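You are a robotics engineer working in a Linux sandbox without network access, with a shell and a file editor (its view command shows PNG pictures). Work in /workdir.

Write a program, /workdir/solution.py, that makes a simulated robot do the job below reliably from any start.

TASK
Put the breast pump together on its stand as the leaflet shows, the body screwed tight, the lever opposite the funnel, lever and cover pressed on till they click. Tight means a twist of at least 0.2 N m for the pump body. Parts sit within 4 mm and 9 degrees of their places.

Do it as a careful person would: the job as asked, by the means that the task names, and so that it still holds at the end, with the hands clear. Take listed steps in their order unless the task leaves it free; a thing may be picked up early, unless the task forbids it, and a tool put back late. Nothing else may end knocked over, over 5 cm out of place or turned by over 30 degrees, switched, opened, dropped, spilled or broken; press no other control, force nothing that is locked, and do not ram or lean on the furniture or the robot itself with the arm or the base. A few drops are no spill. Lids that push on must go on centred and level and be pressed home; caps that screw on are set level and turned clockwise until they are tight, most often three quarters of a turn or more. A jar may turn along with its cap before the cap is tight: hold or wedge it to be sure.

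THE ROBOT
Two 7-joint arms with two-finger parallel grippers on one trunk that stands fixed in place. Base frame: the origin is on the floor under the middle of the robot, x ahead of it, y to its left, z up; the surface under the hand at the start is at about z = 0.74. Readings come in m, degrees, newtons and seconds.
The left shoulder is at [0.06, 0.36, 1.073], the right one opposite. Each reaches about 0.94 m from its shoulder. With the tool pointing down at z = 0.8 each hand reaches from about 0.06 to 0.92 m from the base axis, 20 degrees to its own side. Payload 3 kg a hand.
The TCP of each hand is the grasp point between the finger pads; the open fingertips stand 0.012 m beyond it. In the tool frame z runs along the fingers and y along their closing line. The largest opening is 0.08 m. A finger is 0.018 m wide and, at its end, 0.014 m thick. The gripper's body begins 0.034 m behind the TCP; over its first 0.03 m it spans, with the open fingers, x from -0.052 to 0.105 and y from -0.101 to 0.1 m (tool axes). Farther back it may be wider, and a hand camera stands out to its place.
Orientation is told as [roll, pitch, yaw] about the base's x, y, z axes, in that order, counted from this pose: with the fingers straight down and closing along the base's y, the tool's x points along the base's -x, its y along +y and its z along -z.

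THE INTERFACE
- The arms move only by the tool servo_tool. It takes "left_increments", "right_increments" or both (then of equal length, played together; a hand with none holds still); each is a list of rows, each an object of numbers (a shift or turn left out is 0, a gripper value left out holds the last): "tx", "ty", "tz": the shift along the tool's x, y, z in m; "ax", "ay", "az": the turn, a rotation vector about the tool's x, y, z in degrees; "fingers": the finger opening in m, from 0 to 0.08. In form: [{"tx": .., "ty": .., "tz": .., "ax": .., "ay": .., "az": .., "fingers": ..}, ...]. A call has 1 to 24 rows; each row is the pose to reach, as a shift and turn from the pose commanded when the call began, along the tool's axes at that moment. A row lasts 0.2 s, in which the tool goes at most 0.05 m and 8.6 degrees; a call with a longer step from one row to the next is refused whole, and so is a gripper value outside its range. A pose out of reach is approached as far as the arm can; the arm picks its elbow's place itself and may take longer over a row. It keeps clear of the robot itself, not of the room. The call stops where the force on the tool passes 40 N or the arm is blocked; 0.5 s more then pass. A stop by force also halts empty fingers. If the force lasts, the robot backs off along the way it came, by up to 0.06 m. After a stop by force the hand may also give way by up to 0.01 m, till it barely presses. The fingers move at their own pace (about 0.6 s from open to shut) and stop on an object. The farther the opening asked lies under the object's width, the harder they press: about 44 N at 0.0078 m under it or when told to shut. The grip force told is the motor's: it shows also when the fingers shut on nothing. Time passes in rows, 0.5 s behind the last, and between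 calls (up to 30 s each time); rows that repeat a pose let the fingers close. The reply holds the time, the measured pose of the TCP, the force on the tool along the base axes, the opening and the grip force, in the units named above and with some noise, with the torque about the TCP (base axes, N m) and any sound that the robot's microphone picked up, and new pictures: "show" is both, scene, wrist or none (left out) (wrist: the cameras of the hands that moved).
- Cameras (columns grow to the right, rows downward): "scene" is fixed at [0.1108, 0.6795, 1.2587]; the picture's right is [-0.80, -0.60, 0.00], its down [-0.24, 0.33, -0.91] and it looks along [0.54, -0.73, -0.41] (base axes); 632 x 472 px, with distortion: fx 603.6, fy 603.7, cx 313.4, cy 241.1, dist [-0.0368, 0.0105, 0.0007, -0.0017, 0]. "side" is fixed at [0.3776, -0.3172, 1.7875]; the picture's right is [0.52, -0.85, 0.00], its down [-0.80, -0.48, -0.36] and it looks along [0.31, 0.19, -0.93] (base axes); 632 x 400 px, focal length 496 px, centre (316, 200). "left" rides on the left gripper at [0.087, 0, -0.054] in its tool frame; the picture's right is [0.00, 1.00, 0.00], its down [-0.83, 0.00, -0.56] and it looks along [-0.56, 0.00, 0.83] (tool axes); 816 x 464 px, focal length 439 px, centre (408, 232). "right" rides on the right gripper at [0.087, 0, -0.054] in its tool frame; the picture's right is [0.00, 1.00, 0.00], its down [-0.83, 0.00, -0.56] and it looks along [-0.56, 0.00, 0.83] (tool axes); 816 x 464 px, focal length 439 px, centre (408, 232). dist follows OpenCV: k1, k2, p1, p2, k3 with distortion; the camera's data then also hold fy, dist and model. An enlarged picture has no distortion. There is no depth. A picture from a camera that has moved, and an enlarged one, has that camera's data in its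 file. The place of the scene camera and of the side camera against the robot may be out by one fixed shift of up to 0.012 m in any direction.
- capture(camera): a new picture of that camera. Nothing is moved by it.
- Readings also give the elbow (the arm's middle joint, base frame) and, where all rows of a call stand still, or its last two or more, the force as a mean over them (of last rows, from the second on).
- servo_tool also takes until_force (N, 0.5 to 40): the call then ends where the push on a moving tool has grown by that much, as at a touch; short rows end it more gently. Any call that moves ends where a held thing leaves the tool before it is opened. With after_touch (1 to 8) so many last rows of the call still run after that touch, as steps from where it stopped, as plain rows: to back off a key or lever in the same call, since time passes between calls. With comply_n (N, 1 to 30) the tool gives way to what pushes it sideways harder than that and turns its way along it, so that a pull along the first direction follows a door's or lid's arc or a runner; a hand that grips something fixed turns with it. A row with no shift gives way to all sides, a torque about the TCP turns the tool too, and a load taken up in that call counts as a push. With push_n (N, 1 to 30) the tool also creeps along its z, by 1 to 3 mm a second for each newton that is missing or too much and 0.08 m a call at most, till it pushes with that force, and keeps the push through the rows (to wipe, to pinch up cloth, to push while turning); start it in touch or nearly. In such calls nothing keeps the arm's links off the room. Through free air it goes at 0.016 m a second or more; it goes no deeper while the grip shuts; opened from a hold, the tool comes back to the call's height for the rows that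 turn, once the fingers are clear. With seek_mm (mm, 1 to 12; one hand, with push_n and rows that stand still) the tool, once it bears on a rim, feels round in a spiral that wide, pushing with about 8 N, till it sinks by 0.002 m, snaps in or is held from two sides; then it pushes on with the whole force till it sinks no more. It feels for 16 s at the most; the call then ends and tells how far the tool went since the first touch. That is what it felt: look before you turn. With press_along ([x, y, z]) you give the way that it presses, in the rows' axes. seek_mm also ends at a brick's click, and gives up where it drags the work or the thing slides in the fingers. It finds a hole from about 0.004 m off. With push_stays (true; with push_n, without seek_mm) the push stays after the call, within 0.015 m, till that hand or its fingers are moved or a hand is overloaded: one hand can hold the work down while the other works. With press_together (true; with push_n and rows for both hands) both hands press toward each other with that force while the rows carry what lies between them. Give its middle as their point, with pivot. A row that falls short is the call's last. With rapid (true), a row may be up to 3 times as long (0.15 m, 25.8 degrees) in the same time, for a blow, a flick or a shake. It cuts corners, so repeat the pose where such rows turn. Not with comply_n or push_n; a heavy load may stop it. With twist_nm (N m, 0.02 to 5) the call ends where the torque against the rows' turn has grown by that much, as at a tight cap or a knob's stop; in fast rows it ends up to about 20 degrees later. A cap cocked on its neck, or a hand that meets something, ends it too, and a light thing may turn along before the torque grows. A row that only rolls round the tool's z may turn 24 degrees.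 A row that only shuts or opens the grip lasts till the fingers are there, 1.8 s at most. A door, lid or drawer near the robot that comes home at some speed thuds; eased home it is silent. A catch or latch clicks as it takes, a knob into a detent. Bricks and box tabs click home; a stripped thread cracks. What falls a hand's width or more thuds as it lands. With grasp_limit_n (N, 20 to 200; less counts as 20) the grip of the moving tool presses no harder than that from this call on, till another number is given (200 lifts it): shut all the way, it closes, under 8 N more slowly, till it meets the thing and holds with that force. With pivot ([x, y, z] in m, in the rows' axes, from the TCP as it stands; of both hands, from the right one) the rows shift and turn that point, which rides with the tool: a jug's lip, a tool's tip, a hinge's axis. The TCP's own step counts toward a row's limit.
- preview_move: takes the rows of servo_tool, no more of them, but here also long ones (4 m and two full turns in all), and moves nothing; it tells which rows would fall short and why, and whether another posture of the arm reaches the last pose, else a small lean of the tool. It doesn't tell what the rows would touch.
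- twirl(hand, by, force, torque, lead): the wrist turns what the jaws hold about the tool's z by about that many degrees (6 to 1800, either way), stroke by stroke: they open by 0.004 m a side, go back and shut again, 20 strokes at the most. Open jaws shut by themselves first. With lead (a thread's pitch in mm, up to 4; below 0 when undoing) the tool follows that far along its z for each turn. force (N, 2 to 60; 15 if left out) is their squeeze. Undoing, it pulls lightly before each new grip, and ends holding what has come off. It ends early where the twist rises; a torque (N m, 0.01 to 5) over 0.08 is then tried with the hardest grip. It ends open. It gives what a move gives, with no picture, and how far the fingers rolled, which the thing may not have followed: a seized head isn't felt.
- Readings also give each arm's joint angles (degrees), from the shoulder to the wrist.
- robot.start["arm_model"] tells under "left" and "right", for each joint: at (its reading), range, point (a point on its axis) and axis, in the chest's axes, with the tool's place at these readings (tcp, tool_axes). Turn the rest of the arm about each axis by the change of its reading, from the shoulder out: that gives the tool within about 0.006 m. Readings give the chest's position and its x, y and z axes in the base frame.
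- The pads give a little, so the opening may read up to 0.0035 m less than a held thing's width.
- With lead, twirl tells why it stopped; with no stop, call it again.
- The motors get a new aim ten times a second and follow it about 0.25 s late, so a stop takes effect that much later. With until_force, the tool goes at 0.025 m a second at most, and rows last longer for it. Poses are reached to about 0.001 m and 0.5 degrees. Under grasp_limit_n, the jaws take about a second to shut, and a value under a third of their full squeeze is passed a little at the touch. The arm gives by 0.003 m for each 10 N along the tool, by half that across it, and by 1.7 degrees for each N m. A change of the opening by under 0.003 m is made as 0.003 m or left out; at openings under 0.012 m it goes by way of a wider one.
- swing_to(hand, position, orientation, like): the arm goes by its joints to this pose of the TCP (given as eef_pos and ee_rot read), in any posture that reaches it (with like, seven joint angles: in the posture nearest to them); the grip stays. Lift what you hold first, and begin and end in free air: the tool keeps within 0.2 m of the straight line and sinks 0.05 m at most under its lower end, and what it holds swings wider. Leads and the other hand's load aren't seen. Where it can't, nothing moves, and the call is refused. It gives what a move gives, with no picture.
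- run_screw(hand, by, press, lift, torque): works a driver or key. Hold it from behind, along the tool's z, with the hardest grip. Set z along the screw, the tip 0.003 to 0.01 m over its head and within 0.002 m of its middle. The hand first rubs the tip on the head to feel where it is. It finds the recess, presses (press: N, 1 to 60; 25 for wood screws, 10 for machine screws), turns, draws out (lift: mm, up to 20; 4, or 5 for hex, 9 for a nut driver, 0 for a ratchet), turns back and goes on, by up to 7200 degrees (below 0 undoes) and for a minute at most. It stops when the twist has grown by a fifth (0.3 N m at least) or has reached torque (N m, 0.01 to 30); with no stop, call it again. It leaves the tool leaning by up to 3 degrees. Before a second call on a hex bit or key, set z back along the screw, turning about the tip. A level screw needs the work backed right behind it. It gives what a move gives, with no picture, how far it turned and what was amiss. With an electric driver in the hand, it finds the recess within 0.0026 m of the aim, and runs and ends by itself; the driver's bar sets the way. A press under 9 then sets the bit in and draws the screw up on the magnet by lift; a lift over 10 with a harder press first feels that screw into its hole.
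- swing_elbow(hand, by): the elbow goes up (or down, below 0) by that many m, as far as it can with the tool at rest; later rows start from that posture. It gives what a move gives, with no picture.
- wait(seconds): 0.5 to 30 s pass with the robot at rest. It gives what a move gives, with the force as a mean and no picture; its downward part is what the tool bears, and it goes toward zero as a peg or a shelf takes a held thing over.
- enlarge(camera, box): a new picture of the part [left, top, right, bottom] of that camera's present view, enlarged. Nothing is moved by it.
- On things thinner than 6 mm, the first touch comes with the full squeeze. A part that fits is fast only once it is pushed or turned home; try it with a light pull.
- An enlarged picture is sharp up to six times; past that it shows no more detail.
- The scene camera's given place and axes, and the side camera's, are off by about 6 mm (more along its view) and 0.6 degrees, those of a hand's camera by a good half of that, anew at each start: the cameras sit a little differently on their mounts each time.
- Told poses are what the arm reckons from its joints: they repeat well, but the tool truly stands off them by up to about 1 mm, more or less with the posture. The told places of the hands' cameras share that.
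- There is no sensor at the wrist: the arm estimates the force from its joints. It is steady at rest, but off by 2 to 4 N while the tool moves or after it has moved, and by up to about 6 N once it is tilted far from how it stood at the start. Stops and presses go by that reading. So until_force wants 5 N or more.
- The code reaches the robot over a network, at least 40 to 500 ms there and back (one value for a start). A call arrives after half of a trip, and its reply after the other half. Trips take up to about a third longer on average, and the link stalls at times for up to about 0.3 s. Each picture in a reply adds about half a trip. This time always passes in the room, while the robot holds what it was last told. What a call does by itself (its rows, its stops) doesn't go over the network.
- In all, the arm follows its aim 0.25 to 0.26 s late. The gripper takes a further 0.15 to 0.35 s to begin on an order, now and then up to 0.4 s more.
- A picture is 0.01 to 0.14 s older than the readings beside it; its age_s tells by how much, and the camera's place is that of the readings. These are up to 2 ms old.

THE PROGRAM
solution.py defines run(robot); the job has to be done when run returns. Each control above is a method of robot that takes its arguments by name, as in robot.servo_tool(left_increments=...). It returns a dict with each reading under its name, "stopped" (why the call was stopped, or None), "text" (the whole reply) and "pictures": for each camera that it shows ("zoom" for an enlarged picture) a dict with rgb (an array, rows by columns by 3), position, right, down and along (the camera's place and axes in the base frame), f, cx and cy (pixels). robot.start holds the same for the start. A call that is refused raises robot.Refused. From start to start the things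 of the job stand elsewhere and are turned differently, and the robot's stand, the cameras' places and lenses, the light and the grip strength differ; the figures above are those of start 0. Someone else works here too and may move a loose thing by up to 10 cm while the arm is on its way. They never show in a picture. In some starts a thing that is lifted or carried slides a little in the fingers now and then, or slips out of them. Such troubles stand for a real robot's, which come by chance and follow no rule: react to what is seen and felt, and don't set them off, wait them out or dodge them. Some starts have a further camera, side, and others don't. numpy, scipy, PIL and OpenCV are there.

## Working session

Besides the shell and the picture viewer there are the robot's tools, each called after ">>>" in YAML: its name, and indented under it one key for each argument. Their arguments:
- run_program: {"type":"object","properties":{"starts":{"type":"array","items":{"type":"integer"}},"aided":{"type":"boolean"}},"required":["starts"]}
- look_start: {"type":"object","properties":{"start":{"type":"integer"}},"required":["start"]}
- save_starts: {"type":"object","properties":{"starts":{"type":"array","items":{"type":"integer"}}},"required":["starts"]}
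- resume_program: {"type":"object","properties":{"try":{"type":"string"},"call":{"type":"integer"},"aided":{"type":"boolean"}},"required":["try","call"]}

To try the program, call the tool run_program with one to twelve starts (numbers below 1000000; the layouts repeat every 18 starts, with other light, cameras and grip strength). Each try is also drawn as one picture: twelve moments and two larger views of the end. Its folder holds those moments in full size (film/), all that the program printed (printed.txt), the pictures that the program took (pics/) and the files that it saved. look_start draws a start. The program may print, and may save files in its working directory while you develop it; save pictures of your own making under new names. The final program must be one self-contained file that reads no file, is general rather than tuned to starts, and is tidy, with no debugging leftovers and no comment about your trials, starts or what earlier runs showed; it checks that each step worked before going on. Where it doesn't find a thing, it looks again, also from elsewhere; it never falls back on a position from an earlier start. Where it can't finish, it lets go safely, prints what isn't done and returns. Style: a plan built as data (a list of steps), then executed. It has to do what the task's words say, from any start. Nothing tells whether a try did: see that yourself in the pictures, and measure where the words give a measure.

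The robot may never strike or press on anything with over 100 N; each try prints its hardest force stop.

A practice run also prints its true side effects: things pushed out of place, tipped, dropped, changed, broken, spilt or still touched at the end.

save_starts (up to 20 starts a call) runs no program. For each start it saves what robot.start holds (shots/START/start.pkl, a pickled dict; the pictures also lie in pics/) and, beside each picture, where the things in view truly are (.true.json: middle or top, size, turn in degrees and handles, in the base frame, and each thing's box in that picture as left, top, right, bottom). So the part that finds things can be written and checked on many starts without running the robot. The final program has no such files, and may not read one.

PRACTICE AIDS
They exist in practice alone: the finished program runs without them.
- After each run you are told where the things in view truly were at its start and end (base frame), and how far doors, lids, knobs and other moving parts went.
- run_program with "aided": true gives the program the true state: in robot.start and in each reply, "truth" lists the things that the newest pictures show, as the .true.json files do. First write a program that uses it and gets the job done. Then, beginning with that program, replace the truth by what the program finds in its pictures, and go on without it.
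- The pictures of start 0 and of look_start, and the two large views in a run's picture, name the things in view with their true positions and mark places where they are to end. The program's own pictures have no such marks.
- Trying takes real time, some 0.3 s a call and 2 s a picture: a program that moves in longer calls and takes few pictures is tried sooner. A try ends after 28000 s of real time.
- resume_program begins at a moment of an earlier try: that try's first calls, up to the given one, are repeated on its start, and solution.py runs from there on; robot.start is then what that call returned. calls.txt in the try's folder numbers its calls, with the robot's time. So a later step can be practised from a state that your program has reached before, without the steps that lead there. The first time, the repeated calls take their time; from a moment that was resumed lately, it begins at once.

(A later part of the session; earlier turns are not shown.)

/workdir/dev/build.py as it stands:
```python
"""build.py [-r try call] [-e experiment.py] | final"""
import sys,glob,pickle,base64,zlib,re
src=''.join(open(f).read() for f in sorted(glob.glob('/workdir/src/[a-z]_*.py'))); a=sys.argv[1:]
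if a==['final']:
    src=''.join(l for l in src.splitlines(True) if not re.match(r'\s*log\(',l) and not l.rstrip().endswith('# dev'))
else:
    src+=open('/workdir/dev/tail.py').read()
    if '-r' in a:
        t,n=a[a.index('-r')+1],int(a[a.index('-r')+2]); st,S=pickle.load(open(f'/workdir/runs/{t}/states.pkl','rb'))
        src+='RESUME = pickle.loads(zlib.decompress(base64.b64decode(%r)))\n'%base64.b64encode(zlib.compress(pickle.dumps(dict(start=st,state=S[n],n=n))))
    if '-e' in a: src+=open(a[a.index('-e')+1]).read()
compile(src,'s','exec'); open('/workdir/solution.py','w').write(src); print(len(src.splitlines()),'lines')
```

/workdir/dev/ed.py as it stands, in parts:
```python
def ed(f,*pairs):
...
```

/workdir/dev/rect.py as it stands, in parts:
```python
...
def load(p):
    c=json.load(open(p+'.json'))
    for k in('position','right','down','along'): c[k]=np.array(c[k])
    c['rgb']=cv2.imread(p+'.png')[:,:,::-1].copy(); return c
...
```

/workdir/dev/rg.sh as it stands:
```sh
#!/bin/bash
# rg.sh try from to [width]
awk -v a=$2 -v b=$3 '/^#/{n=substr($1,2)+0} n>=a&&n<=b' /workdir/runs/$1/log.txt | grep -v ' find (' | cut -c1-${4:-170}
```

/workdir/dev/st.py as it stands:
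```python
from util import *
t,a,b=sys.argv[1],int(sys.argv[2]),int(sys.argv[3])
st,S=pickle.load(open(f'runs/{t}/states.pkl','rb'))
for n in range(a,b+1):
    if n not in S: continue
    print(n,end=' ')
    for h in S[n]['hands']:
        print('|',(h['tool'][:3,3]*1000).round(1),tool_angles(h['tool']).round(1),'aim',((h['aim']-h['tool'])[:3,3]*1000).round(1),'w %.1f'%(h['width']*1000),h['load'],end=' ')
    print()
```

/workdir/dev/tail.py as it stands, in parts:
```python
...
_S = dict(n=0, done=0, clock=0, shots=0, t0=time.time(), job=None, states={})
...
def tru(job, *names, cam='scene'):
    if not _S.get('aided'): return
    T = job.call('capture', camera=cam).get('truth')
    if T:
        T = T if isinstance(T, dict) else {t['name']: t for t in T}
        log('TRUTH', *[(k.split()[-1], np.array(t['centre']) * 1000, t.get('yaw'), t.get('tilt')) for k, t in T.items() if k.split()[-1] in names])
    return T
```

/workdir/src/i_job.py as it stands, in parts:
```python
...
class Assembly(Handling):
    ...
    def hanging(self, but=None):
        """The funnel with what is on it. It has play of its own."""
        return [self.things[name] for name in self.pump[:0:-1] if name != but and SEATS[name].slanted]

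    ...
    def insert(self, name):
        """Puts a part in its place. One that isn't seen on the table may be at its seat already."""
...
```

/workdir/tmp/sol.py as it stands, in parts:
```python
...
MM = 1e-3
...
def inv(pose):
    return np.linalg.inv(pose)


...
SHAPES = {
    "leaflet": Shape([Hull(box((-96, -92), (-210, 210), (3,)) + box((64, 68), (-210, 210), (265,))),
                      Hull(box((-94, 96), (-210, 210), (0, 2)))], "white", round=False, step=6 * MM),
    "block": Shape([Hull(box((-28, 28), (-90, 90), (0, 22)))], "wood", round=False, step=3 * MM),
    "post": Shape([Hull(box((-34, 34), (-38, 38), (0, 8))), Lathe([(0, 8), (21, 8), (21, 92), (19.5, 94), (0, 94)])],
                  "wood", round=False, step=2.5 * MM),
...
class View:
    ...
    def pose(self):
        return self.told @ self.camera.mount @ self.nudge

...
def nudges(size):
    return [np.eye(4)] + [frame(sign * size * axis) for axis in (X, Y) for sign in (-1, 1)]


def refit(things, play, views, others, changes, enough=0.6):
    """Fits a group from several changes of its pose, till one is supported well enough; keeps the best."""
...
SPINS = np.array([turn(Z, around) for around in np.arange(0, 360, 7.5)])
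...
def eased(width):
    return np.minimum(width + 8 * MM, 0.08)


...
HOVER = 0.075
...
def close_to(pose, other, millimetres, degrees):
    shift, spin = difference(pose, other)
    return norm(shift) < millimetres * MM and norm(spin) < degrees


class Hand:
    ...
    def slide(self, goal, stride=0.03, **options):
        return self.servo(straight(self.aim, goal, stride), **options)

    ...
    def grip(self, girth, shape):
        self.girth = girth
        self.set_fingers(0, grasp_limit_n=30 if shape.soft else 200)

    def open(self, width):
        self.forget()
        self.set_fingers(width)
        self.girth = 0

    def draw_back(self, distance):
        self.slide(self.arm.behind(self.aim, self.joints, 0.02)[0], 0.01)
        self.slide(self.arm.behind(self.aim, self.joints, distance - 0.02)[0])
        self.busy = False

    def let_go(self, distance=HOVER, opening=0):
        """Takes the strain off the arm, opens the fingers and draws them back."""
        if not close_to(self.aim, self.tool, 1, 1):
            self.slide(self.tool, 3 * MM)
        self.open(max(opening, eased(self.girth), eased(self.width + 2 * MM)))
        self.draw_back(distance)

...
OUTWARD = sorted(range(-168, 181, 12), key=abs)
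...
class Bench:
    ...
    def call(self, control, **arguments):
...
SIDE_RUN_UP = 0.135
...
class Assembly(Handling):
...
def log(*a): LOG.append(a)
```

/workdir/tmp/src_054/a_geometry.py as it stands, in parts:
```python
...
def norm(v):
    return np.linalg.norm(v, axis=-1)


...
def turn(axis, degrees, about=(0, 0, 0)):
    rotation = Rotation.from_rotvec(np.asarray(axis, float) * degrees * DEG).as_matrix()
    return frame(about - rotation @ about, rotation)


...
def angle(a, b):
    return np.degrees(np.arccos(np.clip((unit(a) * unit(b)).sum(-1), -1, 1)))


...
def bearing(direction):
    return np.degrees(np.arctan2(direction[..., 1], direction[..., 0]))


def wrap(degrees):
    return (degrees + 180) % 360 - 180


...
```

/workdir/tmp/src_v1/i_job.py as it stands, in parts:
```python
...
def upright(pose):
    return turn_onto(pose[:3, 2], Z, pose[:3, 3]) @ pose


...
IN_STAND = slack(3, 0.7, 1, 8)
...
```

```bash
cd /workdir && cat dev/tail.py; dev/rg.sh 061_start182 673 1100 330 | cut -c1-330
```

```text
# ---- dev harness
import pickle, time, traceback, base64, zlib, os
np.set_printoptions(precision=2, suppress=True, linewidth=250, legacy='1.25')
_S = dict(n=0, done=0, clock=0, shots=0, t0=time.time(), job=None, states={})
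_f = open('log.txt', 'w')
def _fmt(x):
    if isinstance(x, (float, np.floating)) or (isinstance(x, np.ndarray) and x.ndim == 0): return '%.3g' % x
    if isinstance(x, (list, tuple)): return '(' + ' '.join(map(_fmt, x)) + ')'
    if isinstance(x, np.ndarray): return '[' + ' '.join('%g' % round(v, 1 if abs(x).max() > 1.5 else 2) for v in x.ravel()) + ']'
    if isinstance(x, dict): return ' '.join(k + _fmt(v) for k, v in x.items())
    return str(x)
def log(*a): print('#%d %.0fs' % (_S['n'], _S['clock']), *map(_fmt, a), file=_f, flush=True)
def shot(views, things, job):
    ims = []
    for v in views:
        im = np.array(v.picture['rgb'])
        for t in things:
            tr = Trace(t, v, list(job.things.values()), 2 * MM)
            if len(tr.local):
                for p, s in zip(tr.pixels.round().astype(int), tr.support()): im[p[1]-1:p[1]+2, p[0]-1:p[0]+2] = (0, 255, 0) if s > .4 else (255, 0, 0)
        ims.append(cv2.resize(im, (816, 464))[::-1, ::-1])
    name = 'v%03d.jpg' % _S['n']; cv2.imwrite(name, np.hstack(ims)[..., ::-1]); return name
def _state(j):
    return dict(things={n: t.pose for n, t in j.things.items()}, pump=list(j.pump), extra=dict(done=_S['done'], fitter=j.fitter and j.fitter.name, clicks=j.clicks),
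                hands=[dict(aim=h.aim, tool=h.tool, width=h.width, joints=h.joints, mount=h.camera.mount, hold=h.hold, busy=h.busy, girth=h.girth, load=[n for n, t in j.things.items() if t is h.load]) for h in j.hands])
class _Robot:
    def __init__(s, r): s.r = r; s.Refused = r.Refused; s.start = r.start
    def __getattr__(s, k):
        def f(**a):
            if _S['job']: _S['states'][_S['n']] = _state(_S['job'])
            _S['n'] += 1; r = getattr(s.r, k)(**a); _S['clock'] = r.get('clock', _S['clock']); _S['last'] = r
            ex = [l for l in r['text'].split('\n') if l and not l.startswith(('left_', 'right_', 'chest', 'clock', 'left j', 'right j', 'stops so'))]
            if k not in ('enlarge', 'capture') and (ex or r['stopped']): log('TEXT', k, ' / '.join(ex)[:400])
            return r
        return f
_init = Bench.__init__
def _new(self, robot):
    _init(self, robot); _S['job'] = self
    if RESUME:
        st = RESUME['state']; self.things = {n: Thing(SHAPES[n], p) for n, p in st['things'].items()}; self.pump = st['pump']
        _S['done'] = st['extra']['done']; self.fitter = self.hands[st['extra']['fitter'] == 'right']; self.clicks = st['extra'].get('clicks', 0)
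        top = np.zeros(CELLS[::-1]); top[50:520, 50:300] = 1; self.table_top = ndimage.distance_transform_edt(top) * CELL
        for h, d in zip(self.hands, st['hands']):
            h.aim, h.camera.mount, h.hold, h.busy = d['aim'], d['mount'], d['hold'], d['busy']
            h.girth = d.get('girth', 0); h.load = self.things[d['load'][0]] if d['load'] else None
        self.call('wait', seconds=0.5)
Bench.__init__ = _new
_run = run
def run(robot):
    r = _Robot(robot); _S['aided'] = 'truth' in robot.start
    if RESUME:
        r.start = RESUME['start']; _S['n'] = RESUME['n']
        for h in ('left', 'right'): r.start['pictures'][h]['rgb'] = np.zeros((464, 816, 3), np.uint8)
    try: (EXPERIMENT or _run)(r)
    except BaseException: log(traceback.format_exc()); print(traceback.format_exc().split('\n')[-2])
    if _S['job']: _S['states'][_S['n']] = _state(_S['job'])
    st = {k: v for k, v in r.start.items() if k not in ('pictures', 'truth', 'text')}
    st['pictures'] = {h: {k: v for k, v in r.start['pictures'][h].items() if k != 'rgb'} for h in ('left', 'right')}
    pickle.dump((st, _S['states']), open('states.pkl', 'wb')); log('END real', time.time() - _S['t0'], 'cpu', time.process_time())
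RESUME = None
EXPERIMENT = None
def tru(job, *names, cam='scene'):
    if not _S.get('aided'): return
    T = job.call('capture', camera=cam).get('truth')
    if T:
        T = T if isinstance(T, dict) else {t['name']: t for t in T}
        log('TRUTH', *[(k.split()[-1], np.array(t['centre']) * 1000, t.get('yaw'), t.get('tilt')) for k, t in T.items() if k.split()[-1] in names])
    return T
#673 1311s survey leaflet(927 175 873 0) block(609 325 751 0) post(689 -220 787 0) stand(489 98 763 0) bottle(490 100 801 1) valve(491 99 847 1) body(505 110 875 1) diaphragm(490 99 910 1) stem(491 99 926 2) lever(474 86 879 1) funnel(540 137 911 50) cushion(544 140 915 52) (([0 -0.01 -0] [0.39 -0.11 -0.28]) ([-0 0 -0] [0.43 0.0
#709 1401s survey leaflet(927 175 873 0) block(609 325 751 0) post(690 -220 787 0) stand(488 98 763 0) bottle(490 99 799 1) valve(491 99 846 1) body(505 110 874 1) diaphragm(490 99 908 1) stem(491 99 924 2) lever(474 85 877 1) funnel(538 138 910 50) cushion(543 142 913 52) (([0 -0.01 -0] [0.39 -0.11 -0.28]) ([-0 0 -0] [0.43 0.07
#709 1401s STEP insert cover 1
#711 1435s watch right 0.499 (0.499 [0.63 0.03 1.08] [-0 -20.8 120.1])
#715 1441s lost 0.225 v715.jpg
#715 1441s SETBACK the pump isn't where it was
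#757 1514s survey leaflet(927 175 873 0) block(609 325 751 0) post(690 -220 787 0) stand(489 98 763 0) bottle(490 99 800 0) valve(490 99 847 1) body(504 111 875 1) diaphragm(490 99 910 1) stem(490 99 925 1) lever(474 86 879 1) funnel(538 139 911 50) cushion(542 142 914 52) (([0 -0.01 -0] [0.39 -0.11 -0.28]) ([-0 0 -0] [0.43 0.07
#793 1605s survey leaflet(927 175 873 0) block(609 325 751 0) post(690 -220 787 0) stand(489 98 763 0) bottle(491 99 799 0) valve(491 99 846 0) body(505 110 874 0) diaphragm(490 99 908 0) stem(490 100 924 1) lever(474 86 878 1) funnel(538 138 910 50) cushion(543 142 913 52) (([0 -0.01 -0] [0.39 -0.11 -0.28]) ([-0 0 -0] [0.43 0.0
#793 1605s STEP insert cover 2
#795 1639s watch right 0.499 (0.499 [0.63 0.03 1.08] [-0 -20.8 120.1])
#799 1644s lost 0.276 v799.jpg
#799 1644s SETBACK the pump isn't where it was
#841 1716s survey leaflet(927 175 873 0) block(609 325 751 0) post(690 -220 787 0) stand(489 98 763 0) bottle(490 99 800 0) valve(490 98 847 1) body(504 110 874 1) diaphragm(490 99 909 0) stem(490 99 925 1) lever(474 85 879 1) funnel(538 138 910 51) cushion(542 142 914 53) (([0 -0.01 -0] [0.39 -0.11 -0.28]) ([-0 0 -0] [0.43 0.07
#877 1806s survey leaflet(927 175 873 0) block(609 325 751 0) post(690 -220 787 0) stand(488 98 763 0) bottle(490 99 800 1) valve(491 99 846 1) body(504 110 874 1) diaphragm(490 99 909 1) stem(491 99 925 2) lever(474 85 878 1) funnel(538 138 910 51) cushion(542 142 913 53) (([0 -0.01 -0] [0.39 -0.11 -0.28]) ([-0 0 -0] [0.43 0.07
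#877 1806s STEP insert cover 3
#879 1842s watch right 0.501 (0.501 [0.63 0.03 1.08] [-0 -20.8 120.1])
#883 1847s lost 0.29 v883.jpg
#883 1847s SETBACK the pump isn't where it was
#925 1918s survey leaflet(927 176 873 0) block(609 325 751 0) post(690 -220 787 0) stand(489 98 763 0) bottle(490 99 800 0) valve(490 99 847 1) body(504 110 874 0) diaphragm(490 99 909 0) stem(490 100 925 1) lever(474 86 878 0) funnel(538 138 910 51) cushion(542 142 914 53) (([0 -0.01 -0] [0.39 -0.11 -0.28]) ([-0 0 -0] [0.43 0.0
#961 2008s survey leaflet(927 175 873 0) block(609 325 751 0) post(690 -220 787 0) stand(489 98 763 0) bottle(490 99 800 0) valve(490 98 847 1) body(504 110 874 0) diaphragm(490 99 909 0) stem(490 99 925 1) lever(474 86 879 0) funnel(538 138 910 51) cushion(542 142 914 53) (([0 -0.01 -0] [0.39 -0.11 -0.28]) ([-0 0 -0] [0.43 0.07
#961 2008s STEP insert cover 4
#963 2044s watch right 0.502 (0.502 [0.63 0.03 1.08] [-0 -20.8 120.1])
#967 2049s lost 0.307 v967.jpg
#967 2049s SETBACK the pump isn't where it was
#1009 2124s survey leaflet(927 176 873 0) block(609 325 751 0) post(689 -220 787 0) stand(488 98 763 0) bottle(490 99 800 0) valve(490 98 847 1) body(504 110 874 0) diaphragm(490 99 909 0) stem(490 99 925 1) lever(474 86 878 0) funnel(538 138 910 51) cushion(542 142 914 53) (([0 -0.01 -0] [0.39 -0.11 -0.28]) ([-0 0 -0] [0.43 0.0
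#1045 2215s survey leaflet(927 175 873 0) block(609 325 751 0) post(689 -220 787 0) stand(489 98 763 0) bottle(490 100 798 1) valve(491 100 845 1) body(506 112 872 1) diaphragm(492 101 908 1) stem(492 101 923 1) lever(475 87 877 1) funnel(539 140 908 51) cushion(544 144 911 53) (([0 -0.01 -0] [0.39 -0.11 -0.28]) ([-0 0 -0] [0.43
#1045 2215s STEP insert cover 5
#1047 2249s watch right 0.509 (0.509 [0.63 0.03 1.08] [-0 -20.8 120.1])
#1051 2253s review cover 0.78 (0.34 0.145 [-0.2 2.5 4.5]) [-0.6 0.9 3] 1 v1051.jpg
#1051 2253s STEP straighten cover 0
#1056 2270s push 1.85 0 give 0.121 [-1.1 0.7 1.9] 19.8
#1057 2272s push 3.42 1.88 give 1.24 [-0.6 1 3.4] 19.8
#1058 2274s push 7.7 2.03 give 3.92 [-1 1.2 7.7] 19.6
#1059 2276s push 9.58 2.17 give 5.2 [-1.3 1.3 9.6] 19.6
#1060 2278s push 11.3 2.05 give 6.12 [-1.5 0.8 11.4] 19.6
#1062 2281s watch left 0.624 (0.624 [0.51 0.36 1.11] [-0.1 -20.8 -74.9])
#1066 2285s review cover 0.794 (0.52 0.668 [0.04 0.85 0.44]) [0.12 0.06 0.07] 1 v1066.jpg
#1070 2299s END real 2.67e+03 cpu 701
```

```bash
cd /workdir && cp -r src tmp/src_061 && cat > dev/x9.py <<'EOF'
def EXPERIMENT(robot):
    job = Assembly(robot)
    hand = job.fitter; other = hand.other
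    def T(what):
        log(what, hand.force, other.force, other.torque, other.width * 1000, (other.aim - other.tool)[:3, 3] * 1000, (hand.aim - hand.tool)[:3, 3] * 1000)
        tru(job, 'stand', 'bottle', 'stem', 'cover')
    T('snapped')
    hand.slide(hand.tool, 3 * MM); T('eased')
    hand.open(max(eased(hand.girth), eased(hand.width + 2 * MM))); T('open')
    hand.draw_back(HOVER); T('back')
    if not close_to(other.aim, other.tool, 1, 1):
        other.slide(other.tool, 3 * MM); T('brace eased')
    other.open(0.071); T('brace open')
    other.draw_back(SIDE_RUN_UP); T('brace back')
EOF
python3 dev/build.py -r 061_start182 620 -e dev/x9.py; cat runs/061_start182/printed.txt | tail -30; ls runs/061_start182 | head -30
```

```text
2325 lines
Setback: the valve has slipped out of the fingers
Setback: the pump isn't where it was
Setback: the pump isn't where it was
Setback: the pump isn't where it was
Setback: the pump isn't where it was
Setback: the pump isn't where it was
The pump is put together.
calls.txt
film
film.png
log.txt
pics
printed.txt
solution.py
states.pkl
v044.jpg
v050.jpg
v057.jpg
v060.jpg
v067.jpg
v072.jpg
v076.jpg
v082.jpg
v1051.jpg
v1066.jpg
v130.jpg
v136.jpg
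v143.jpg
v146.jpg
v153.jpg
v158.jpg
v162.jpg
v168.jpg
v175.jpg
v183.jpg
v190.jpg
v193.jpg
```

>>> resume_program:
  try: "061_start182"
  call: 619
  aided: true

```text
start 182: the program ran to its end; ended at 1234 s after 14 calls; force stops 0; side effects: none; picture: runs/062_start182/film.png
truly, at the start (base frame, m): pump stand middle [0.492, 0.101, 0.763], turned 111.0 degrees; collecting bottle middle [0.644, 0.15, 0.787], turned 149.0 degrees; pump valve middle [0.729, 0.253, 0.752], turned -13.0 degrees; pump diaphragm middle [0.499, -0.082, 0.752], turned 104.0 degrees; pump stem middle [0.584, -0.123, 0.763], turned -49.0 degrees; pump funnel middle [0.42, 0.238, 0.769], turned 3.0 degrees; funnel cushion middle [0.71, 0.364, 0.762], turned 21.0 degrees; pump body middle [0.504, 0.385, 0.76], turned -93.0 degrees; pump lever middle [0.729, -0.026, 0.761], turned 77.0 degrees; funnel cover middle [0.774, 0.116, 0.752], turned 98.0 degrees; funnel block middle [0.61, 0.325, 0.751], turned -90.0 degrees; lever post middle [0.69, -0.22, 0.787], turned -90.0 degrees
truly, at the end (base frame, m): pump stand middle [0.491, 0.1, 0.763], turned 111.0 degrees; collecting bottle middle [0.49, 0.099, 0.799], turned 128.0 degrees; pump valve middle [0.49, 0.099, 0.846], turned -75.0 degrees; pump diaphragm middle [0.49, 0.1, 0.909], turned 101.0 degrees; pump stem middle [0.49, 0.1, 0.924], turned -47.0 degrees; pump funnel middle [0.538, 0.139, 0.909], turned -14.0 degrees; funnel cushion middle [0.542, 0.143, 0.913], turned 22.0 degrees; pump body middle [0.504, 0.111, 0.873], turned -140.0 degrees; pump lever middle [0.474, 0.086, 0.879], turned -140.0 degrees; funnel cover middle [0.559, 0.157, 0.932], turned 89.0 degrees; funnel block middle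 [0.61, 0.325, 0.751], turned -90.0 degrees; lever post middle [0.69, -0.22, 0.787], turned -90.0 degrees; leaflet middle [0.929, 0.175, 0.873], turned -92.0 degrees
```

```bash
cd /workdir && cat runs/062_start182/log.txt | cut -c1-250; python3 dev/st.py 061_start182 619 628
```

```text
#621 1217s snapped [6.5 5.7 14.3] [-3.5 -2.4 0.1] [-0.25 -0.29 -0.09] 49.5 [1.04 0.55 0.53] [-5.1 -4.5 -6.3]
#622 1217s TRUTH (stand [491 100 763] 111 0) (bottle [490 99 798] 129 0) (stem [489 99 922] -46 0) (cover [557 156 931] 89 50)
#623 1220s eased [-1.4 0.1 3.4] [-2 -1.1 0.7] [-0.27 -0.31 -0.18] 50.8 [0.44 0.05 -0.07] [-0.9 -0.2 -1.2]
#624 1220s TRUTH (stand [491 100 763] 111 0) (bottle [490 99 799] 128 0) (stem [489 100 923] -47 0) (cover [558 157 932] 89 50)
#625 1222s open [-2.3 -0.4 1.9] [0.24 0.85 0.9] [-0.29 -0.28 -0.21] 52.2 [0.24 -0.05 -0.17] [0.1 0.1 0.2]
#626 1222s TRUTH (stand [491 100 763] 111 0) (bottle [490 99 799] 128 0) (stem [489 100 924] -47 0) (cover [558 157 932] 89 50)
#628 1226s back [-1.8 -3 1.2] [0.6 0.8 2.1] [-0.3 -0.29 -0.21] 52.2 [0.24 -0.05 -0.17] [0.69 0.13 -0.34]
#629 1226s TRUTH (stand [491 100 763] 111 0) (bottle [490 99 799] 128 0) (stem [489 100 924] -47 0) (cover [558 157 932] 89 50)
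#630 1228s brace open [-1.7 -2.7 1.2] [-0.2 0.53 1.09] [-0.27 -0.3 -0.21] 71.1 [0.34 -0.05 -0.07] [0.69 0.13 -0.04]
#631 1228s TRUTH (stand [491 100 763] 111 0) (bottle [490 99 799] 128 0) (stem [490 100 924] -47 0) (cover [559 157 932] 89 51)
#633 1232s brace back [-1.1 -1.3 1.4] [-0.7 3.2 -0.6] [-0.23 -0.16 -0.08] 71.1 [0.6 0.14 0.22] [-0.11 -0.27 -0.24]
#634 1232s TRUTH (stand [491 100 763] 111 0) (bottle [490 99 799] 128 0) (stem [490 100 924] -47 0) (cover [559 157 932] 89 51)
#634 1232s END real 1.3e+03 cpu 1.21
619 | [565.  162.7 939.4] [-48.8  17.  -36.5] aim [-4.7 -3.7 -5.1] w 16.6 ['cover'] | [493.8  93.2 814.7] [ -0.6 -62.9 133.4] aim [0.6 1.  0.9] w 49.5 [] 
620 | [564.2 162.  938.9] [-48.8  16.9 -36.5] aim [-5.7 -4.5 -6.5] w 16.6 ['cover'] | [493.8  93.2 814.6] [ -0.5 -62.9 133.3] aim [0.6 1.  1. ] w 49.5 [] 
621 | [564.5 162.8 939.6] [-48.7  17.  -36.5] aim [-0.3 -0.8 -0.7] w 16.6 [] | [494.1  94.3 814.9] [ -0.7 -63.  133.4] aim [ 0.3 -0.1  0.7] w 49.5 [] 
622 | [564.  161.3 938.7] [-48.7  17.  -36.5] aim [0.2 0.7 0.2] w 26.5 [] | [494.4  94.6 815.3] [ -0.5 -63.  133.2] aim [ 0.  -0.4  0.3] w 49.5 [] 
623 | [576.6 172.  951.8] [-48.7  17.  -36.5] aim [-0.4 -0.2 -0.3] w 26.5 [] | [494.5  94.5 815.4] [ -0.4 -62.9 133.2] aim [-0.1 -0.3  0.2] w 52.0 [] 
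624 | [609.3 198.9 985.9] [-48.7  17.  -36.5] aim [ 0.  -0.1  0.3] w 26.5 [] | [494.5  94.4 815.4] [ -0.4 -62.9 133.2] aim [-0.1 -0.2  0.2] w 52.0 [] 
625 | [609.1 198.9 986.1] [-48.7  17.  -36.5] aim [ 0.2 -0.1  0.1] w 26.5 [] | [494.5  94.5 815.4] [ -0.4 -63.  133.2] aim [-0.1 -0.3  0.2] w 71.1 [] 
626 | [609.2 199.  986.1] [-48.7  17.  -36.5] aim [ 0.1 -0.2  0.1] w 26.5 [] | [507.4  81.1 824.7] [ -0.4 -62.9 133.1] aim [-0.9  0.   0. ] w 71.1 [] 
627 | [609.2 198.9 986.1] [-48.7  17.  -36.5] aim [ 0.1 -0.1  0.1] w 26.5 [] | [575.8   5.6 876.3] [ -0.4 -62.9 133.2] aim [0.1 0.1 0.6] w 71.1 [] 
628 | [609.  198.7 986.1] [-48.7  17.  -36.5] aim [0.3 0.1 0.1] w 26.5 [] | [ 609.   -42.5 1122.9] [ -0.1 -20.7 105. ] aim [-0.3  0.6 -0. ] w 71.1 [] 
```

```bash
cd /workdir && cat > dev/t52.py <<'EOF'
from util import *
out=[]
for d in sorted(glob.glob('runs/05[0-4]_start*')+glob.glob('runs/061_start*')):
    try: st,S=pickle.load(open(d+'/states.pkl','rb'))
    except Exception as e: continue
    s=S[max(S)]; T=s['things']
    if 'cover' not in s['pump']: continue
    lean=angle(T['bottle'][:3,2],Z)
    out.append((round(lean,2),round(norm((T['lever']-T['stand'])[:2,3])*1000,1),round(wrap(bearing(T['bottle'][:3,2])-bearing(T['body'][:3,0]))),d[5:]))
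for o in sorted(out)[::-1][:14]: print(o)
print(np.percentile([o[0] for o in out],[25,50,75,90]),len(out))
EOF
python3 dev/t52.py
cat > dev/x9.py <<'EOF'
def EXPERIMENT(robot):
    job = Assembly(robot)
    hand = job.fitter; other = hand.other
    def T(what):
        log(what, hand.force, other.force, other.torque, other.width * 1000, (other.aim - other.tool)[:3, 3] * 1000)
        tru(job, 'stand', 'bottle', 'stem', 'cover')
    hand.let_go(); T('back')
    body, foot = job.things['body'].pose, job.things['bottle'].pose[:3, 3]
    start = other.aim
    for around, tilt in ((0, 3), (0, 5), (0, 7), (180, 5), (90, 5)):
        way = (turn(Z, around) @ body)[:3, 0]
        other.slide(turn(np.cross(Z, way), tilt, foot + 0.0235 * way) @ start, 2 * MM); T(('tilted', around, tilt))
        other.open(0.071); T('open')
        job.call('wait', seconds=2); T('waited')
        other.grip(0.053, SHAPES['bottle'])
        other.slide(start, 2 * MM); T('upright')
EOF
python3 dev/build.py -r 061_start182 620 -e dev/x9.py; sed -n 1,60p src/a_geometry.py | head -100
```

```text
(np.float64(4.69), np.float64(9.3), 8, '061_start182')
(np.float64(1.5), np.float64(0.8), 32, '050_start114')
(np.float64(1.46), np.float64(1.7), -98, '061_start187')
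(np.float64(1.41), np.float64(1.1), 35, '053_start146')
(np.float64(1.12), np.float64(1.5), 91, '051_start134')
(np.float64(1.1), np.float64(4.9), 46, '053_start158')
(np.float64(1.05), np.float64(2.3), -9, '053_start159')
(np.float64(0.98), np.float64(2.4), 17, '053_start154')
(np.float64(0.97), np.float64(3.4), -2, '052_start139')
(np.float64(0.92), np.float64(1.0), 1, '050_start116')
(np.float64(0.89), np.float64(1.3), -69, '051_start133')
(np.float64(0.89), np.float64(1.2), -147, '053_start155')
(np.float64(0.86), np.float64(2.4), -21, '053_start152')
(np.float64(0.82), np.float64(1.1), 7, '051_start118')
[0.29 0.42 0.73 0.98] 72
2327 lines
"""Puts the breast pump together on its stand.

The parts are known by their shapes. Both hand cameras survey the table, and the outlines of the
shapes are fitted to the pictures. Grasps, hand-overs and arm postures are chosen by testing
candidates for reach and clearance. PLAN, at the end of the file, lists the leaflet's steps.
Lengths are in metres, except in the tables of shapes, where they are in millimetres.
"""
import itertools
from contextlib import suppress
from dataclasses import dataclass, field
from functools import cache, cached_property, partial

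import cv2
import numpy as np
from scipy import ndimage
from scipy.sparse.csgraph import dijkstra
from scipy.spatial import ConvexHull, cKDTree
from scipy.spatial.transform import Rotation

MM = 1e-3
DEG = np.pi / 180
TABLE = 0.74
X, Y, Z = np.eye(3)


# ------------------------------------------------------------------ frames

def norm(v):
    return np.linalg.norm(v, axis=-1)


def unit(v):
    return v / np.maximum(norm(v), 1e-12)[..., None]


def frame(position=(0, 0, 0), rotation=np.eye(3)):
    pose = np.eye(4)
    pose[:3, :3], pose[:3, 3] = rotation, position
    return pose


def turn(axis, degrees, about=(0, 0, 0)):
    rotation = Rotation.from_rotvec(np.asarray(axis, float) * degrees * DEG).as_matrix()
    return frame(about - rotation @ about, rotation)


def twist(six, about=(0, 0, 0)):
    """A shift and a rotation vector (radians) about a point, as a frame."""
    return frame(six[:3]) @ turn(six[3:], 1 / DEG, about)


def inv(pose):
    return np.linalg.inv(pose)


def carry(pose, points):
    """Points moved by one pose, or by each of a stack of poses."""
    return points @ np.swapaxes(pose[..., :3, :3], -1, -2) + pose[..., None, :3, 3]
```

>>> resume_program:
  try: "061_start182"
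  call: 619
  aided: true

```text
start 182: the program ran to its end; ended at 1298 s after 51 calls; force stops 0; side effects: pump bottle is still touched; picture: runs/063_start182/film.png
truly, at the start (base frame, m): pump stand middle [0.492, 0.101, 0.763], turned 111.0 degrees; collecting bottle middle [0.644, 0.15, 0.787], turned 149.0 degrees; pump valve middle [0.729, 0.253, 0.752], turned -13.0 degrees; pump diaphragm middle [0.499, -0.082, 0.752], turned 104.0 degrees; pump stem middle [0.584, -0.123, 0.763], turned -49.0 degrees; pump funnel middle [0.42, 0.238, 0.769], turned 3.0 degrees; funnel cushion middle [0.71, 0.364, 0.762], turned 21.0 degrees; pump body middle [0.504, 0.385, 0.76], turned -93.0 degrees; pump lever middle [0.729, -0.026, 0.761], turned 77.0 degrees; funnel cover middle [0.774, 0.116, 0.752], turned 98.0 degrees; funnel block middle [0.61, 0.325, 0.751], turned -90.0 degrees; lever post middle [0.69, -0.22, 0.787], turned -90.0 degrees
truly, at the end (base frame, m): pump stand middle [0.489, 0.099, 0.763], turned 110.0 degrees; collecting bottle middle [0.491, 0.099, 0.799], turned 122.0 degrees; pump valve middle [0.492, 0.099, 0.845], turned -81.0 degrees; pump stem middle [0.494, 0.099, 0.923], turned -55.0 degrees; pump funnel middle [0.546, 0.135, 0.906], turned -23.0 degrees; funnel cushion middle [0.551, 0.138, 0.909], turned 12.0 degrees; pump body middle [0.508, 0.11, 0.871], turned -145.0 degrees; pump lever middle [0.477, 0.087, 0.879], turned -145.0 degrees; funnel cover middle [0.569, 0.151, 0.928], turned 83.0 degrees; funnel block middle [0.61, 0.325, 0.751], turned -90.0 degrees; leaflet middle [0.929, 0.175, 0.873], turned -92.0 degrees; lever post middle [0.69, -0.22, 0.787], turned -90.0 degrees
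```

```bash
cd /workdir && cat runs/063_start182/log.txt | cut -c1-250
```

```text
#625 1224s back [-2.8 -3.2 -0.4] [0.7 2.5 -0.6] [-0.14 -0.18 -0.08] 52.2 [0.04 -0.15 -0.17]
#626 1224s TRUTH (stand [491 100 763] 111 0) (bottle [490 99 799] 128 0) (stem [489 100 924] -47 0) (cover [558 157 932] 89 50)
#627 1227s (tilted 0 3) [-4.1 -1.9 -0.9] [0.8 1.1 1.4] [-0.23 -0.3 -0.15] 52.2 [-0.22 0.42 -0.05]
#628 1227s TRUTH (stand [491 100 763] 111 0) (bottle [492 100 800] 129 3) (stem [497 104 925] -47 3) (cover [566 162 928] 91 53)
#629 1229s open [-4.1 -2 -0.9] [-0.08 1.25 0.38] [-0.25 -0.3 -0.09] 71.1 [-0.12 0.12 -0.05]
#630 1229s TRUTH (stand [491 100 763] 111 0) (bottle [491 100 800] 128 1) (stem [493 103 924] -47 1) (cover [562 160 930] 90 52)
#631 1233s waited [-4.1 -2 -0.9] [-0.29 1.19 0.18] [-0.26 -0.3 -0.08] 71.1 [-0.12 0.12 -0.15]
#632 1233s TRUTH (stand [491 100 763] 111 0) (bottle [490 99 799] 128 0) (stem [490 100 924] -47 0) (cover [559 157 932] 89 51)
#634 1238s upright [-3.5 -1.7 0] [-1.1 3.3 3] [-0.19 -0.03 -0.03] 52.4 [0.34 -0.65 -1.27]
#635 1238s TRUTH (stand [491 100 763] 111 0) (bottle [490 100 799] 129 2) (stem [487 99 923] -48 2) (cover [554 156 934] 88 49)
#636 1240s (tilted 0 5) [-3.2 -1.7 0.2] [-3.1 -2.1 -0.5] [-0.24 -0.08 -0.33] 52.4 [0.96 0.12 0.2]
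#637 1240s TRUTH (stand [491 100 763] 111 0) (bottle [493 102 800] 129 3) (stem [498 107 924] -48 3) (cover [566 164 928] 91 53)
#638 1243s open [-3.2 -1.7 0.2] [-2 -0.6 -0.6] [-0.24 -0.17 -0.16] 71.3 [-0.14 0.02 0.1]
#639 1243s TRUTH (stand [491 100 763] 111 0) (bottle [491 100 799] 128 0) (stem [491 101 924] -49 0) (cover [559 158 932] 89 51)
#640 1246s waited [-3.3 -1.7 0.2] [-1.24 0.47 -0.76] [-0.23 -0.18 -0.16] 71.3 [-0.04 0.02 0.1]
#641 1246s TRUTH (stand [491 100 763] 111 0) (bottle [491 100 799] 128 0) (stem [491 101 924] -49 0) (cover [559 158 932] 89 51)
#643 1252s upright [-3.7 -3.1 -0.5] [1.8 3.7 3.7] [-0.32 -0.01 0.05] 49.9 [-0.5 -0.1 -1.8]
#644 1252s TRUTH (stand [492 101 763] 111 0) (bottle [490 99 799] 127 2) (stem [486 97 924] -49 2) (cover [555 153 935] 86 48)
#645 1255s (tilted 0 7) [-2.9 -2.2 0.5] [-1.7 1.2 -0.9] [-0.26 -0.13 -0.12] 49.7 [0.06 0.54 0.27]
#646 1255s TRUTH (stand [492 101 763] 111 0) (bottle [494 103 800] 128 4) (stem [501 109 924] -49 4) (cover [570 166 925] 91 55)
#647 1257s open [-3 -2.3 0.5] [-1.6 1.1 -1.3] [-0.26 -0.14 -0.13] 70.6 [-0.04 0.54 -0.13]
#648 1257s TRUTH (stand [492 101 763] 111 0) (bottle [494 103 800] 127 4) (stem [500 110 925] -49 4) (cover [569 167 927] 90 55)
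#649 1261s waited [-3 -2.3 0.5] [-1.6 1 -0.5] [-0.26 -0.13 -0.15] 70.6 [-0.04 0.54 -0.03]
#650 1261s TRUTH (stand [492 101 763] 111 0) (bottle [494 103 800] 127 4) (stem [500 110 925] -49 4) (cover [569 167 927] 90 55)
#652 1266s upright [-3.1 -2.2 -0.1] [3.6 3.5 2.5] [-0.21 -0.15 -0.04] 52.2 [-1.26 -0.45 -1.17]
#653 1266s TRUTH (stand [493 102 763] 111 0) (bottle [491 101 799] 127 3) (stem [486 98 924] -50 3) (cover [555 154 936] 86 48)
#654 1269s (tilted 180 5) [-2.2 -2.8 -0.3] [3.3 5 3.3] [-0.21 -0.11 -0.25] 52.2 [-1.8 -0.9 -2]
#655 1269s TRUTH (stand [491 101 765] 111 3) (bottle [488 99 802] 127 7) (stem [476 90 926] -50 7) (cover [544 145 945] 83 44)
#656 1272s open [-2.1 -2.7 -0.3] [0.4 2.7 -0.8] [-0.26 -0.13 0.03] 71.3 [-1.6 -1 -2]
#657 1272s TRUTH (stand [492 101 763] 111 0) (bottle [492 101 799] 126 1) (stem [494 103 924] -52 1) (cover [564 158 931] 86 51)
#658 1276s waited [-2.1 -2.7 -0.3] [0.4 2.4 -0.2] [-0.25 -0.14 0.03] 71.3 [-1.7 -1 -2]
#659 1276s TRUTH (stand [492 101 763] 111 0) (bottle [492 101 799] 126 0) (stem [492 102 924] -52 0) (cover [562 156 932] 85 51)
#661 1282s upright [-3.1 -2.1 -0.4] [-2.4 1.7 7.6] [0.01 -0.17 -0.14] 49 [-0.6 0 -4.3]
#662 1282s TRUTH (stand [489 99 763] 110 0) (bottle [491 99 799] 125 2) (stem [495 101 923] -53 2) (cover [566 156 928] 85 53)
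#663 1284s (tilted 90 5) [-2.7 -1.3 -0.6] [2.5 -2.6 6.6] [-0.23 -0.13 -0.08] 49 [-2.2 1.5 -2.9]
#664 1284s TRUTH (stand [489 99 763] 110 0) (bottle [489 101 800] 124 4) (stem [488 109 924] -54 4) (cover [560 164 929] 82 52)
#665 1288s open [-2.7 -1.3 -0.7] [-0.7 0.7 -1.5] [-0.15 -0.18 -0.14] 70.8 [-2.3 1.5 -2.9]
#666 1288s TRUTH (stand [489 99 763] 110 0) (bottle [490 101 800] 123 4) (stem [492 108 925] -55 4) (cover [565 161 929] 82 53)
#667 1291s waited [-2.7 -1.4 -0.7] [-0.7 0.8 -1.8] [-0.16 -0.17 -0.15] 70.8 [-2.4 1.5 -3]
#668 1291s TRUTH (stand [489 99 763] 110 0) (bottle [490 101 800] 123 4) (stem [492 108 925] -55 4) (cover [565 161 929] 82 53)
#670 1297s upright [-2.4 -0.1 -0.8] [-0.4 1.4 6.8] [-0.14 -0.22 -0.06] 48.8 [-1 -0.1 -3.1]
#671 1297s TRUTH (stand [489 99 763] 110 0) (bottle [491 99 799] 122 2) (stem [495 99 923] -55 2) (cover [570 151 928] 83 53)
#671 1297s END real 243 cpu 0.812
```

```bash
cd /workdir && cat dev/t50.py | head -40; sed -n 60,125p src/a_geometry.py
```

```text
from util import *
import re
from multiprocessing import Pool
NEXT=dict(zip(list(SEATS),list(SEATS)[1:]))
def views_at(t,R,calls,n,clock):
    P,S,st=R; s=S[n]
    ns=[int(c[0]) for c in calls if c[3]=='enlarge' and n-8<=int(c[0])<=n and clock-0.6<float(c[1])<clock+25][:2]
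    views=[]
    for q in ns:
        d=json.load(open(P[q][:-3]+'json'))
        dist=[norm(spot(h['tool'],np.array([.087,0,-.054]))-d['position']) for h in s['hands']]
        k=int(np.argmin(dist))
        if dist[k]>0.012 or (views and views[0][0]==k): continue
        d['rgb']=cv2.imread(P[q])[...,::-1].copy(); h,o=s['hands'][k],s['hands'][1-k]
        views.append((k,View(d,Camera(h['mount']),fingers(h['tool'],h['width'])+gripper(o['tool'],o['width']),FIXED if not views else POSTURE)))
    return [v for _,v in views]
def one(t):
    R=replay(t); P,S,st=R; rows=[]
    calls=[l.split() for l in open(f'runs/{t}/calls.txt') if l[0].isdigit()]
    for l in open(f'runs/{t}/log.txt'):
        m=re.match(r'#(\d+) (\d+)s review (\w+)',l)
        if not m or m[3] not in NEXT: continue
        n,clock=int(m[1]),int(m[2]); s=S[n]; new=NEXT[m[3]]
        th={k:Thing(SHAPES[k],p) for k,p in s['things'].items()}
        views=views_at(t,R,calls,n,clock)
        if not views or m[3] not in s['pump']: continue
        th[new]=Thing(SHAPES[new],th[SEATS[new].onto].pose@SEATS[new].place)
        whole=[th[new]]+[th[k] for k in s['pump'][:0:-1]]
        traces=fit([(whole,IN_STAND)],views,th.values(),2.5*MM)
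        rows.append((t,n,[],new,support(traces,[th[new]]),sum(len(tr.local) for tr in traces if tr.thing is th[new]),support(traces,whole),[float(share_of([SHAPES[new].colour],tr.thing,tr.view,colour_labels(tr.view))) for tr in traces if tr.thing is th[new] and len(tr.local)>25]))
    return rows
if __name__=='__main__':
    rows=pickle.load(open('tmp/tops.pkl','rb'))
    for top in ('valve','cushion'):
        r=sorted([r for r in rows if r[3]==top and r[5]>0],key=lambda r:r[4])
        print(top,len(r),[(float(round(x[4],2)),x[5]) for x in r[:14]], np.percentile([x[5] for x in r],[5,25,50,75]))
    ts=[d.split('/')[-1] for d in sorted(glob.glob('runs/05[34]_start*'))]
    rows=sum(Pool(2).map(one,ts),[])
    for top in SEATS:
        r=[r[4] for r in rows if r[3]==top]

def spot(pose, point):
    return pose[..., :3, :3] @ point + pose[..., :3, 3]


def angle(a, b):
    return np.degrees(np.arccos(np.clip((unit(a) * unit(b)).sum(-1), -1, 1)))


def turn_onto(a, b, about=(0, 0, 0)):
    """The least turn that takes direction a to direction b."""
    axis = np.cross(a, b)
    if norm(axis) < 1e-9:
        axis = np.cross(a, X if abs(a[0]) < 0.9 else Y)
    return turn(unit(axis), angle(a, b), about)


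def upright(pose):
    return turn_onto(pose[:3, 2], Z, pose[:3, 3]) @ pose


def difference(start, end):
    """Shift and rotation vector (degrees) from one pose to another, in the first one's axes."""
    step = inv(start) @ end
    return step[:3, 3], Rotation.from_matrix(step[:3, :3]).as_rotvec(degrees=True)


def bearing(direction):
    return np.degrees(np.arctan2(direction[..., 1], direction[..., 0]))


def wrap(degrees):
    return (degrees + 180) % 360 - 180


def fractions(length, step):
    count = max(1, int(round(length / step)))
    return (np.arange(count) + 0.5) / count


# ------------------------------------------------------------------ solids

class Lathe:
    """A profile of (radius, height) pairs, counter-clockwise, swept round the z axis."""

    def __init__(self, profile, place=np.eye(4), rings=True):
        self.profile = np.array(profile, float) * MM
        self.place, self.back, self.rings = place, inv(place), rings
        self.side = np.roll(self.profile, -1, 0) - self.profile
        self.normal = unit(self.side[:, ::-1] * [1, -1])

    def distance(self, points):
        local = carry(self.back, points)
        r = np.hypot(local[..., 0], local[..., 1])[..., None] - self.profile[:, 0] + 1e-9
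        z = local[..., 2, None] - self.profile[:, 1]
        dr, dz = self.side.T
        along = np.clip((r * dr + z * dz) / (dr * dr + dz * dz), 0, 1)
        crossed = ((z >= 0) != (z >= dz)) & ((r * dz - z * dr) * dz < 0)
        return np.hypot(r - along * dr, z - along * dz).min(-1) * (1 - 2 * (crossed.sum(-1) % 2))

    def surface(self, step):
        rings = []
        for start, side in zip(self.profile, self.side):
            for share in np.arange(0, 1, 1 / np.ceil(norm(side) / step)):
                r, z = start + share * side
                if r > 0:
```

```bash
cd /workdir && grep -n "^SPINS\|^AROUND" src/*.py && python3 - <<'EOF'
import sys; sys.path.insert(0,'dev')
from ed import ed
ed('i', ('        foot = whole[-1].pose\n        spins','        _S["found"] = [found]  # dev\n        if found < 0.33'),
'''        foot, others = whole[-1].pose, self.things.values()
        spun = [upright(foot) @ turn(Z, spin) for spin in (OUTWARD if len(whole) > 2 else [0])]
        found = refit(whole, IN_STAND, views, others, [*nudges(4 * MM), *spun[:5] @ inv(foot)], 0.66)
        if found < 0.45:
            wider = [upright(foot) @ turn(spin[:3, 0], 4, PIVOT) for spin in SPINS[::3]] + spun[5:] * (not self.hanging())
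            found = refit(whole, IN_STAND, views, others, [*nudges(10 * MM), *wider @ inv(whole[-1].pose)], 0.55)
        _S["found"] = [found]  # dev
        if found < 0.33''')
EOF
sed -n '/def locate_pump/,/return whole/p' src/i_job.py; cat dev/ed.py
```

```text
src/e_arm.py:134:AROUND = np.arange(0, 360, 15)
src/e_arm.py:135:SPINS = np.array([turn(Z, around) for around in np.arange(0, 360, 7.5)])
    def locate_pump(self, views):
        """Fits the pump, as a whole, to the views. Returns its parts."""
        whole = self.hanging() + self.column()
        foot, others = whole[-1].pose, self.things.values()
        spun = [upright(foot) @ turn(Z, spin) for spin in (OUTWARD if len(whole) > 2 else [0])]
        found = refit(whole, IN_STAND, views, others, [*nudges(4 * MM), *spun[:5] @ inv(foot)], 0.66)
        if found < 0.45:
            wider = [upright(foot) @ turn(spin[:3, 0], 4, PIVOT) for spin in SPINS[::3]] + spun[5:] * (not self.hanging())
            found = refit(whole, IN_STAND, views, others, [*nudges(10 * MM), *wider @ inv(whole[-1].pose)], 0.55)
        _S["found"] = [found]  # dev
        if found < 0.33        _S["found"] = [found]  # dev
        if found < 0.33:
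            log("lost", found, shot(views, whole, self))
            raise Setback("the pump isn't where it was")
        return whole
def ed(f,*pairs):
    import glob
    f=glob.glob('/workdir/src/'+f+'_*.py')[0] if len(f)==1 else f
    s=open(f).read()
    for a,b in zip(pairs[::2],pairs[1::2]):
        if isinstance(a,tuple):
            i=s.index(a[0]); j=s.index(a[1],i) if a[1] else len(s); s=s[:i]+b+s[j:]
        else:
            assert s.count(a)==1,(s.count(a),a); s=s.replace(a,b)
    open(f,'w').write(s)
```

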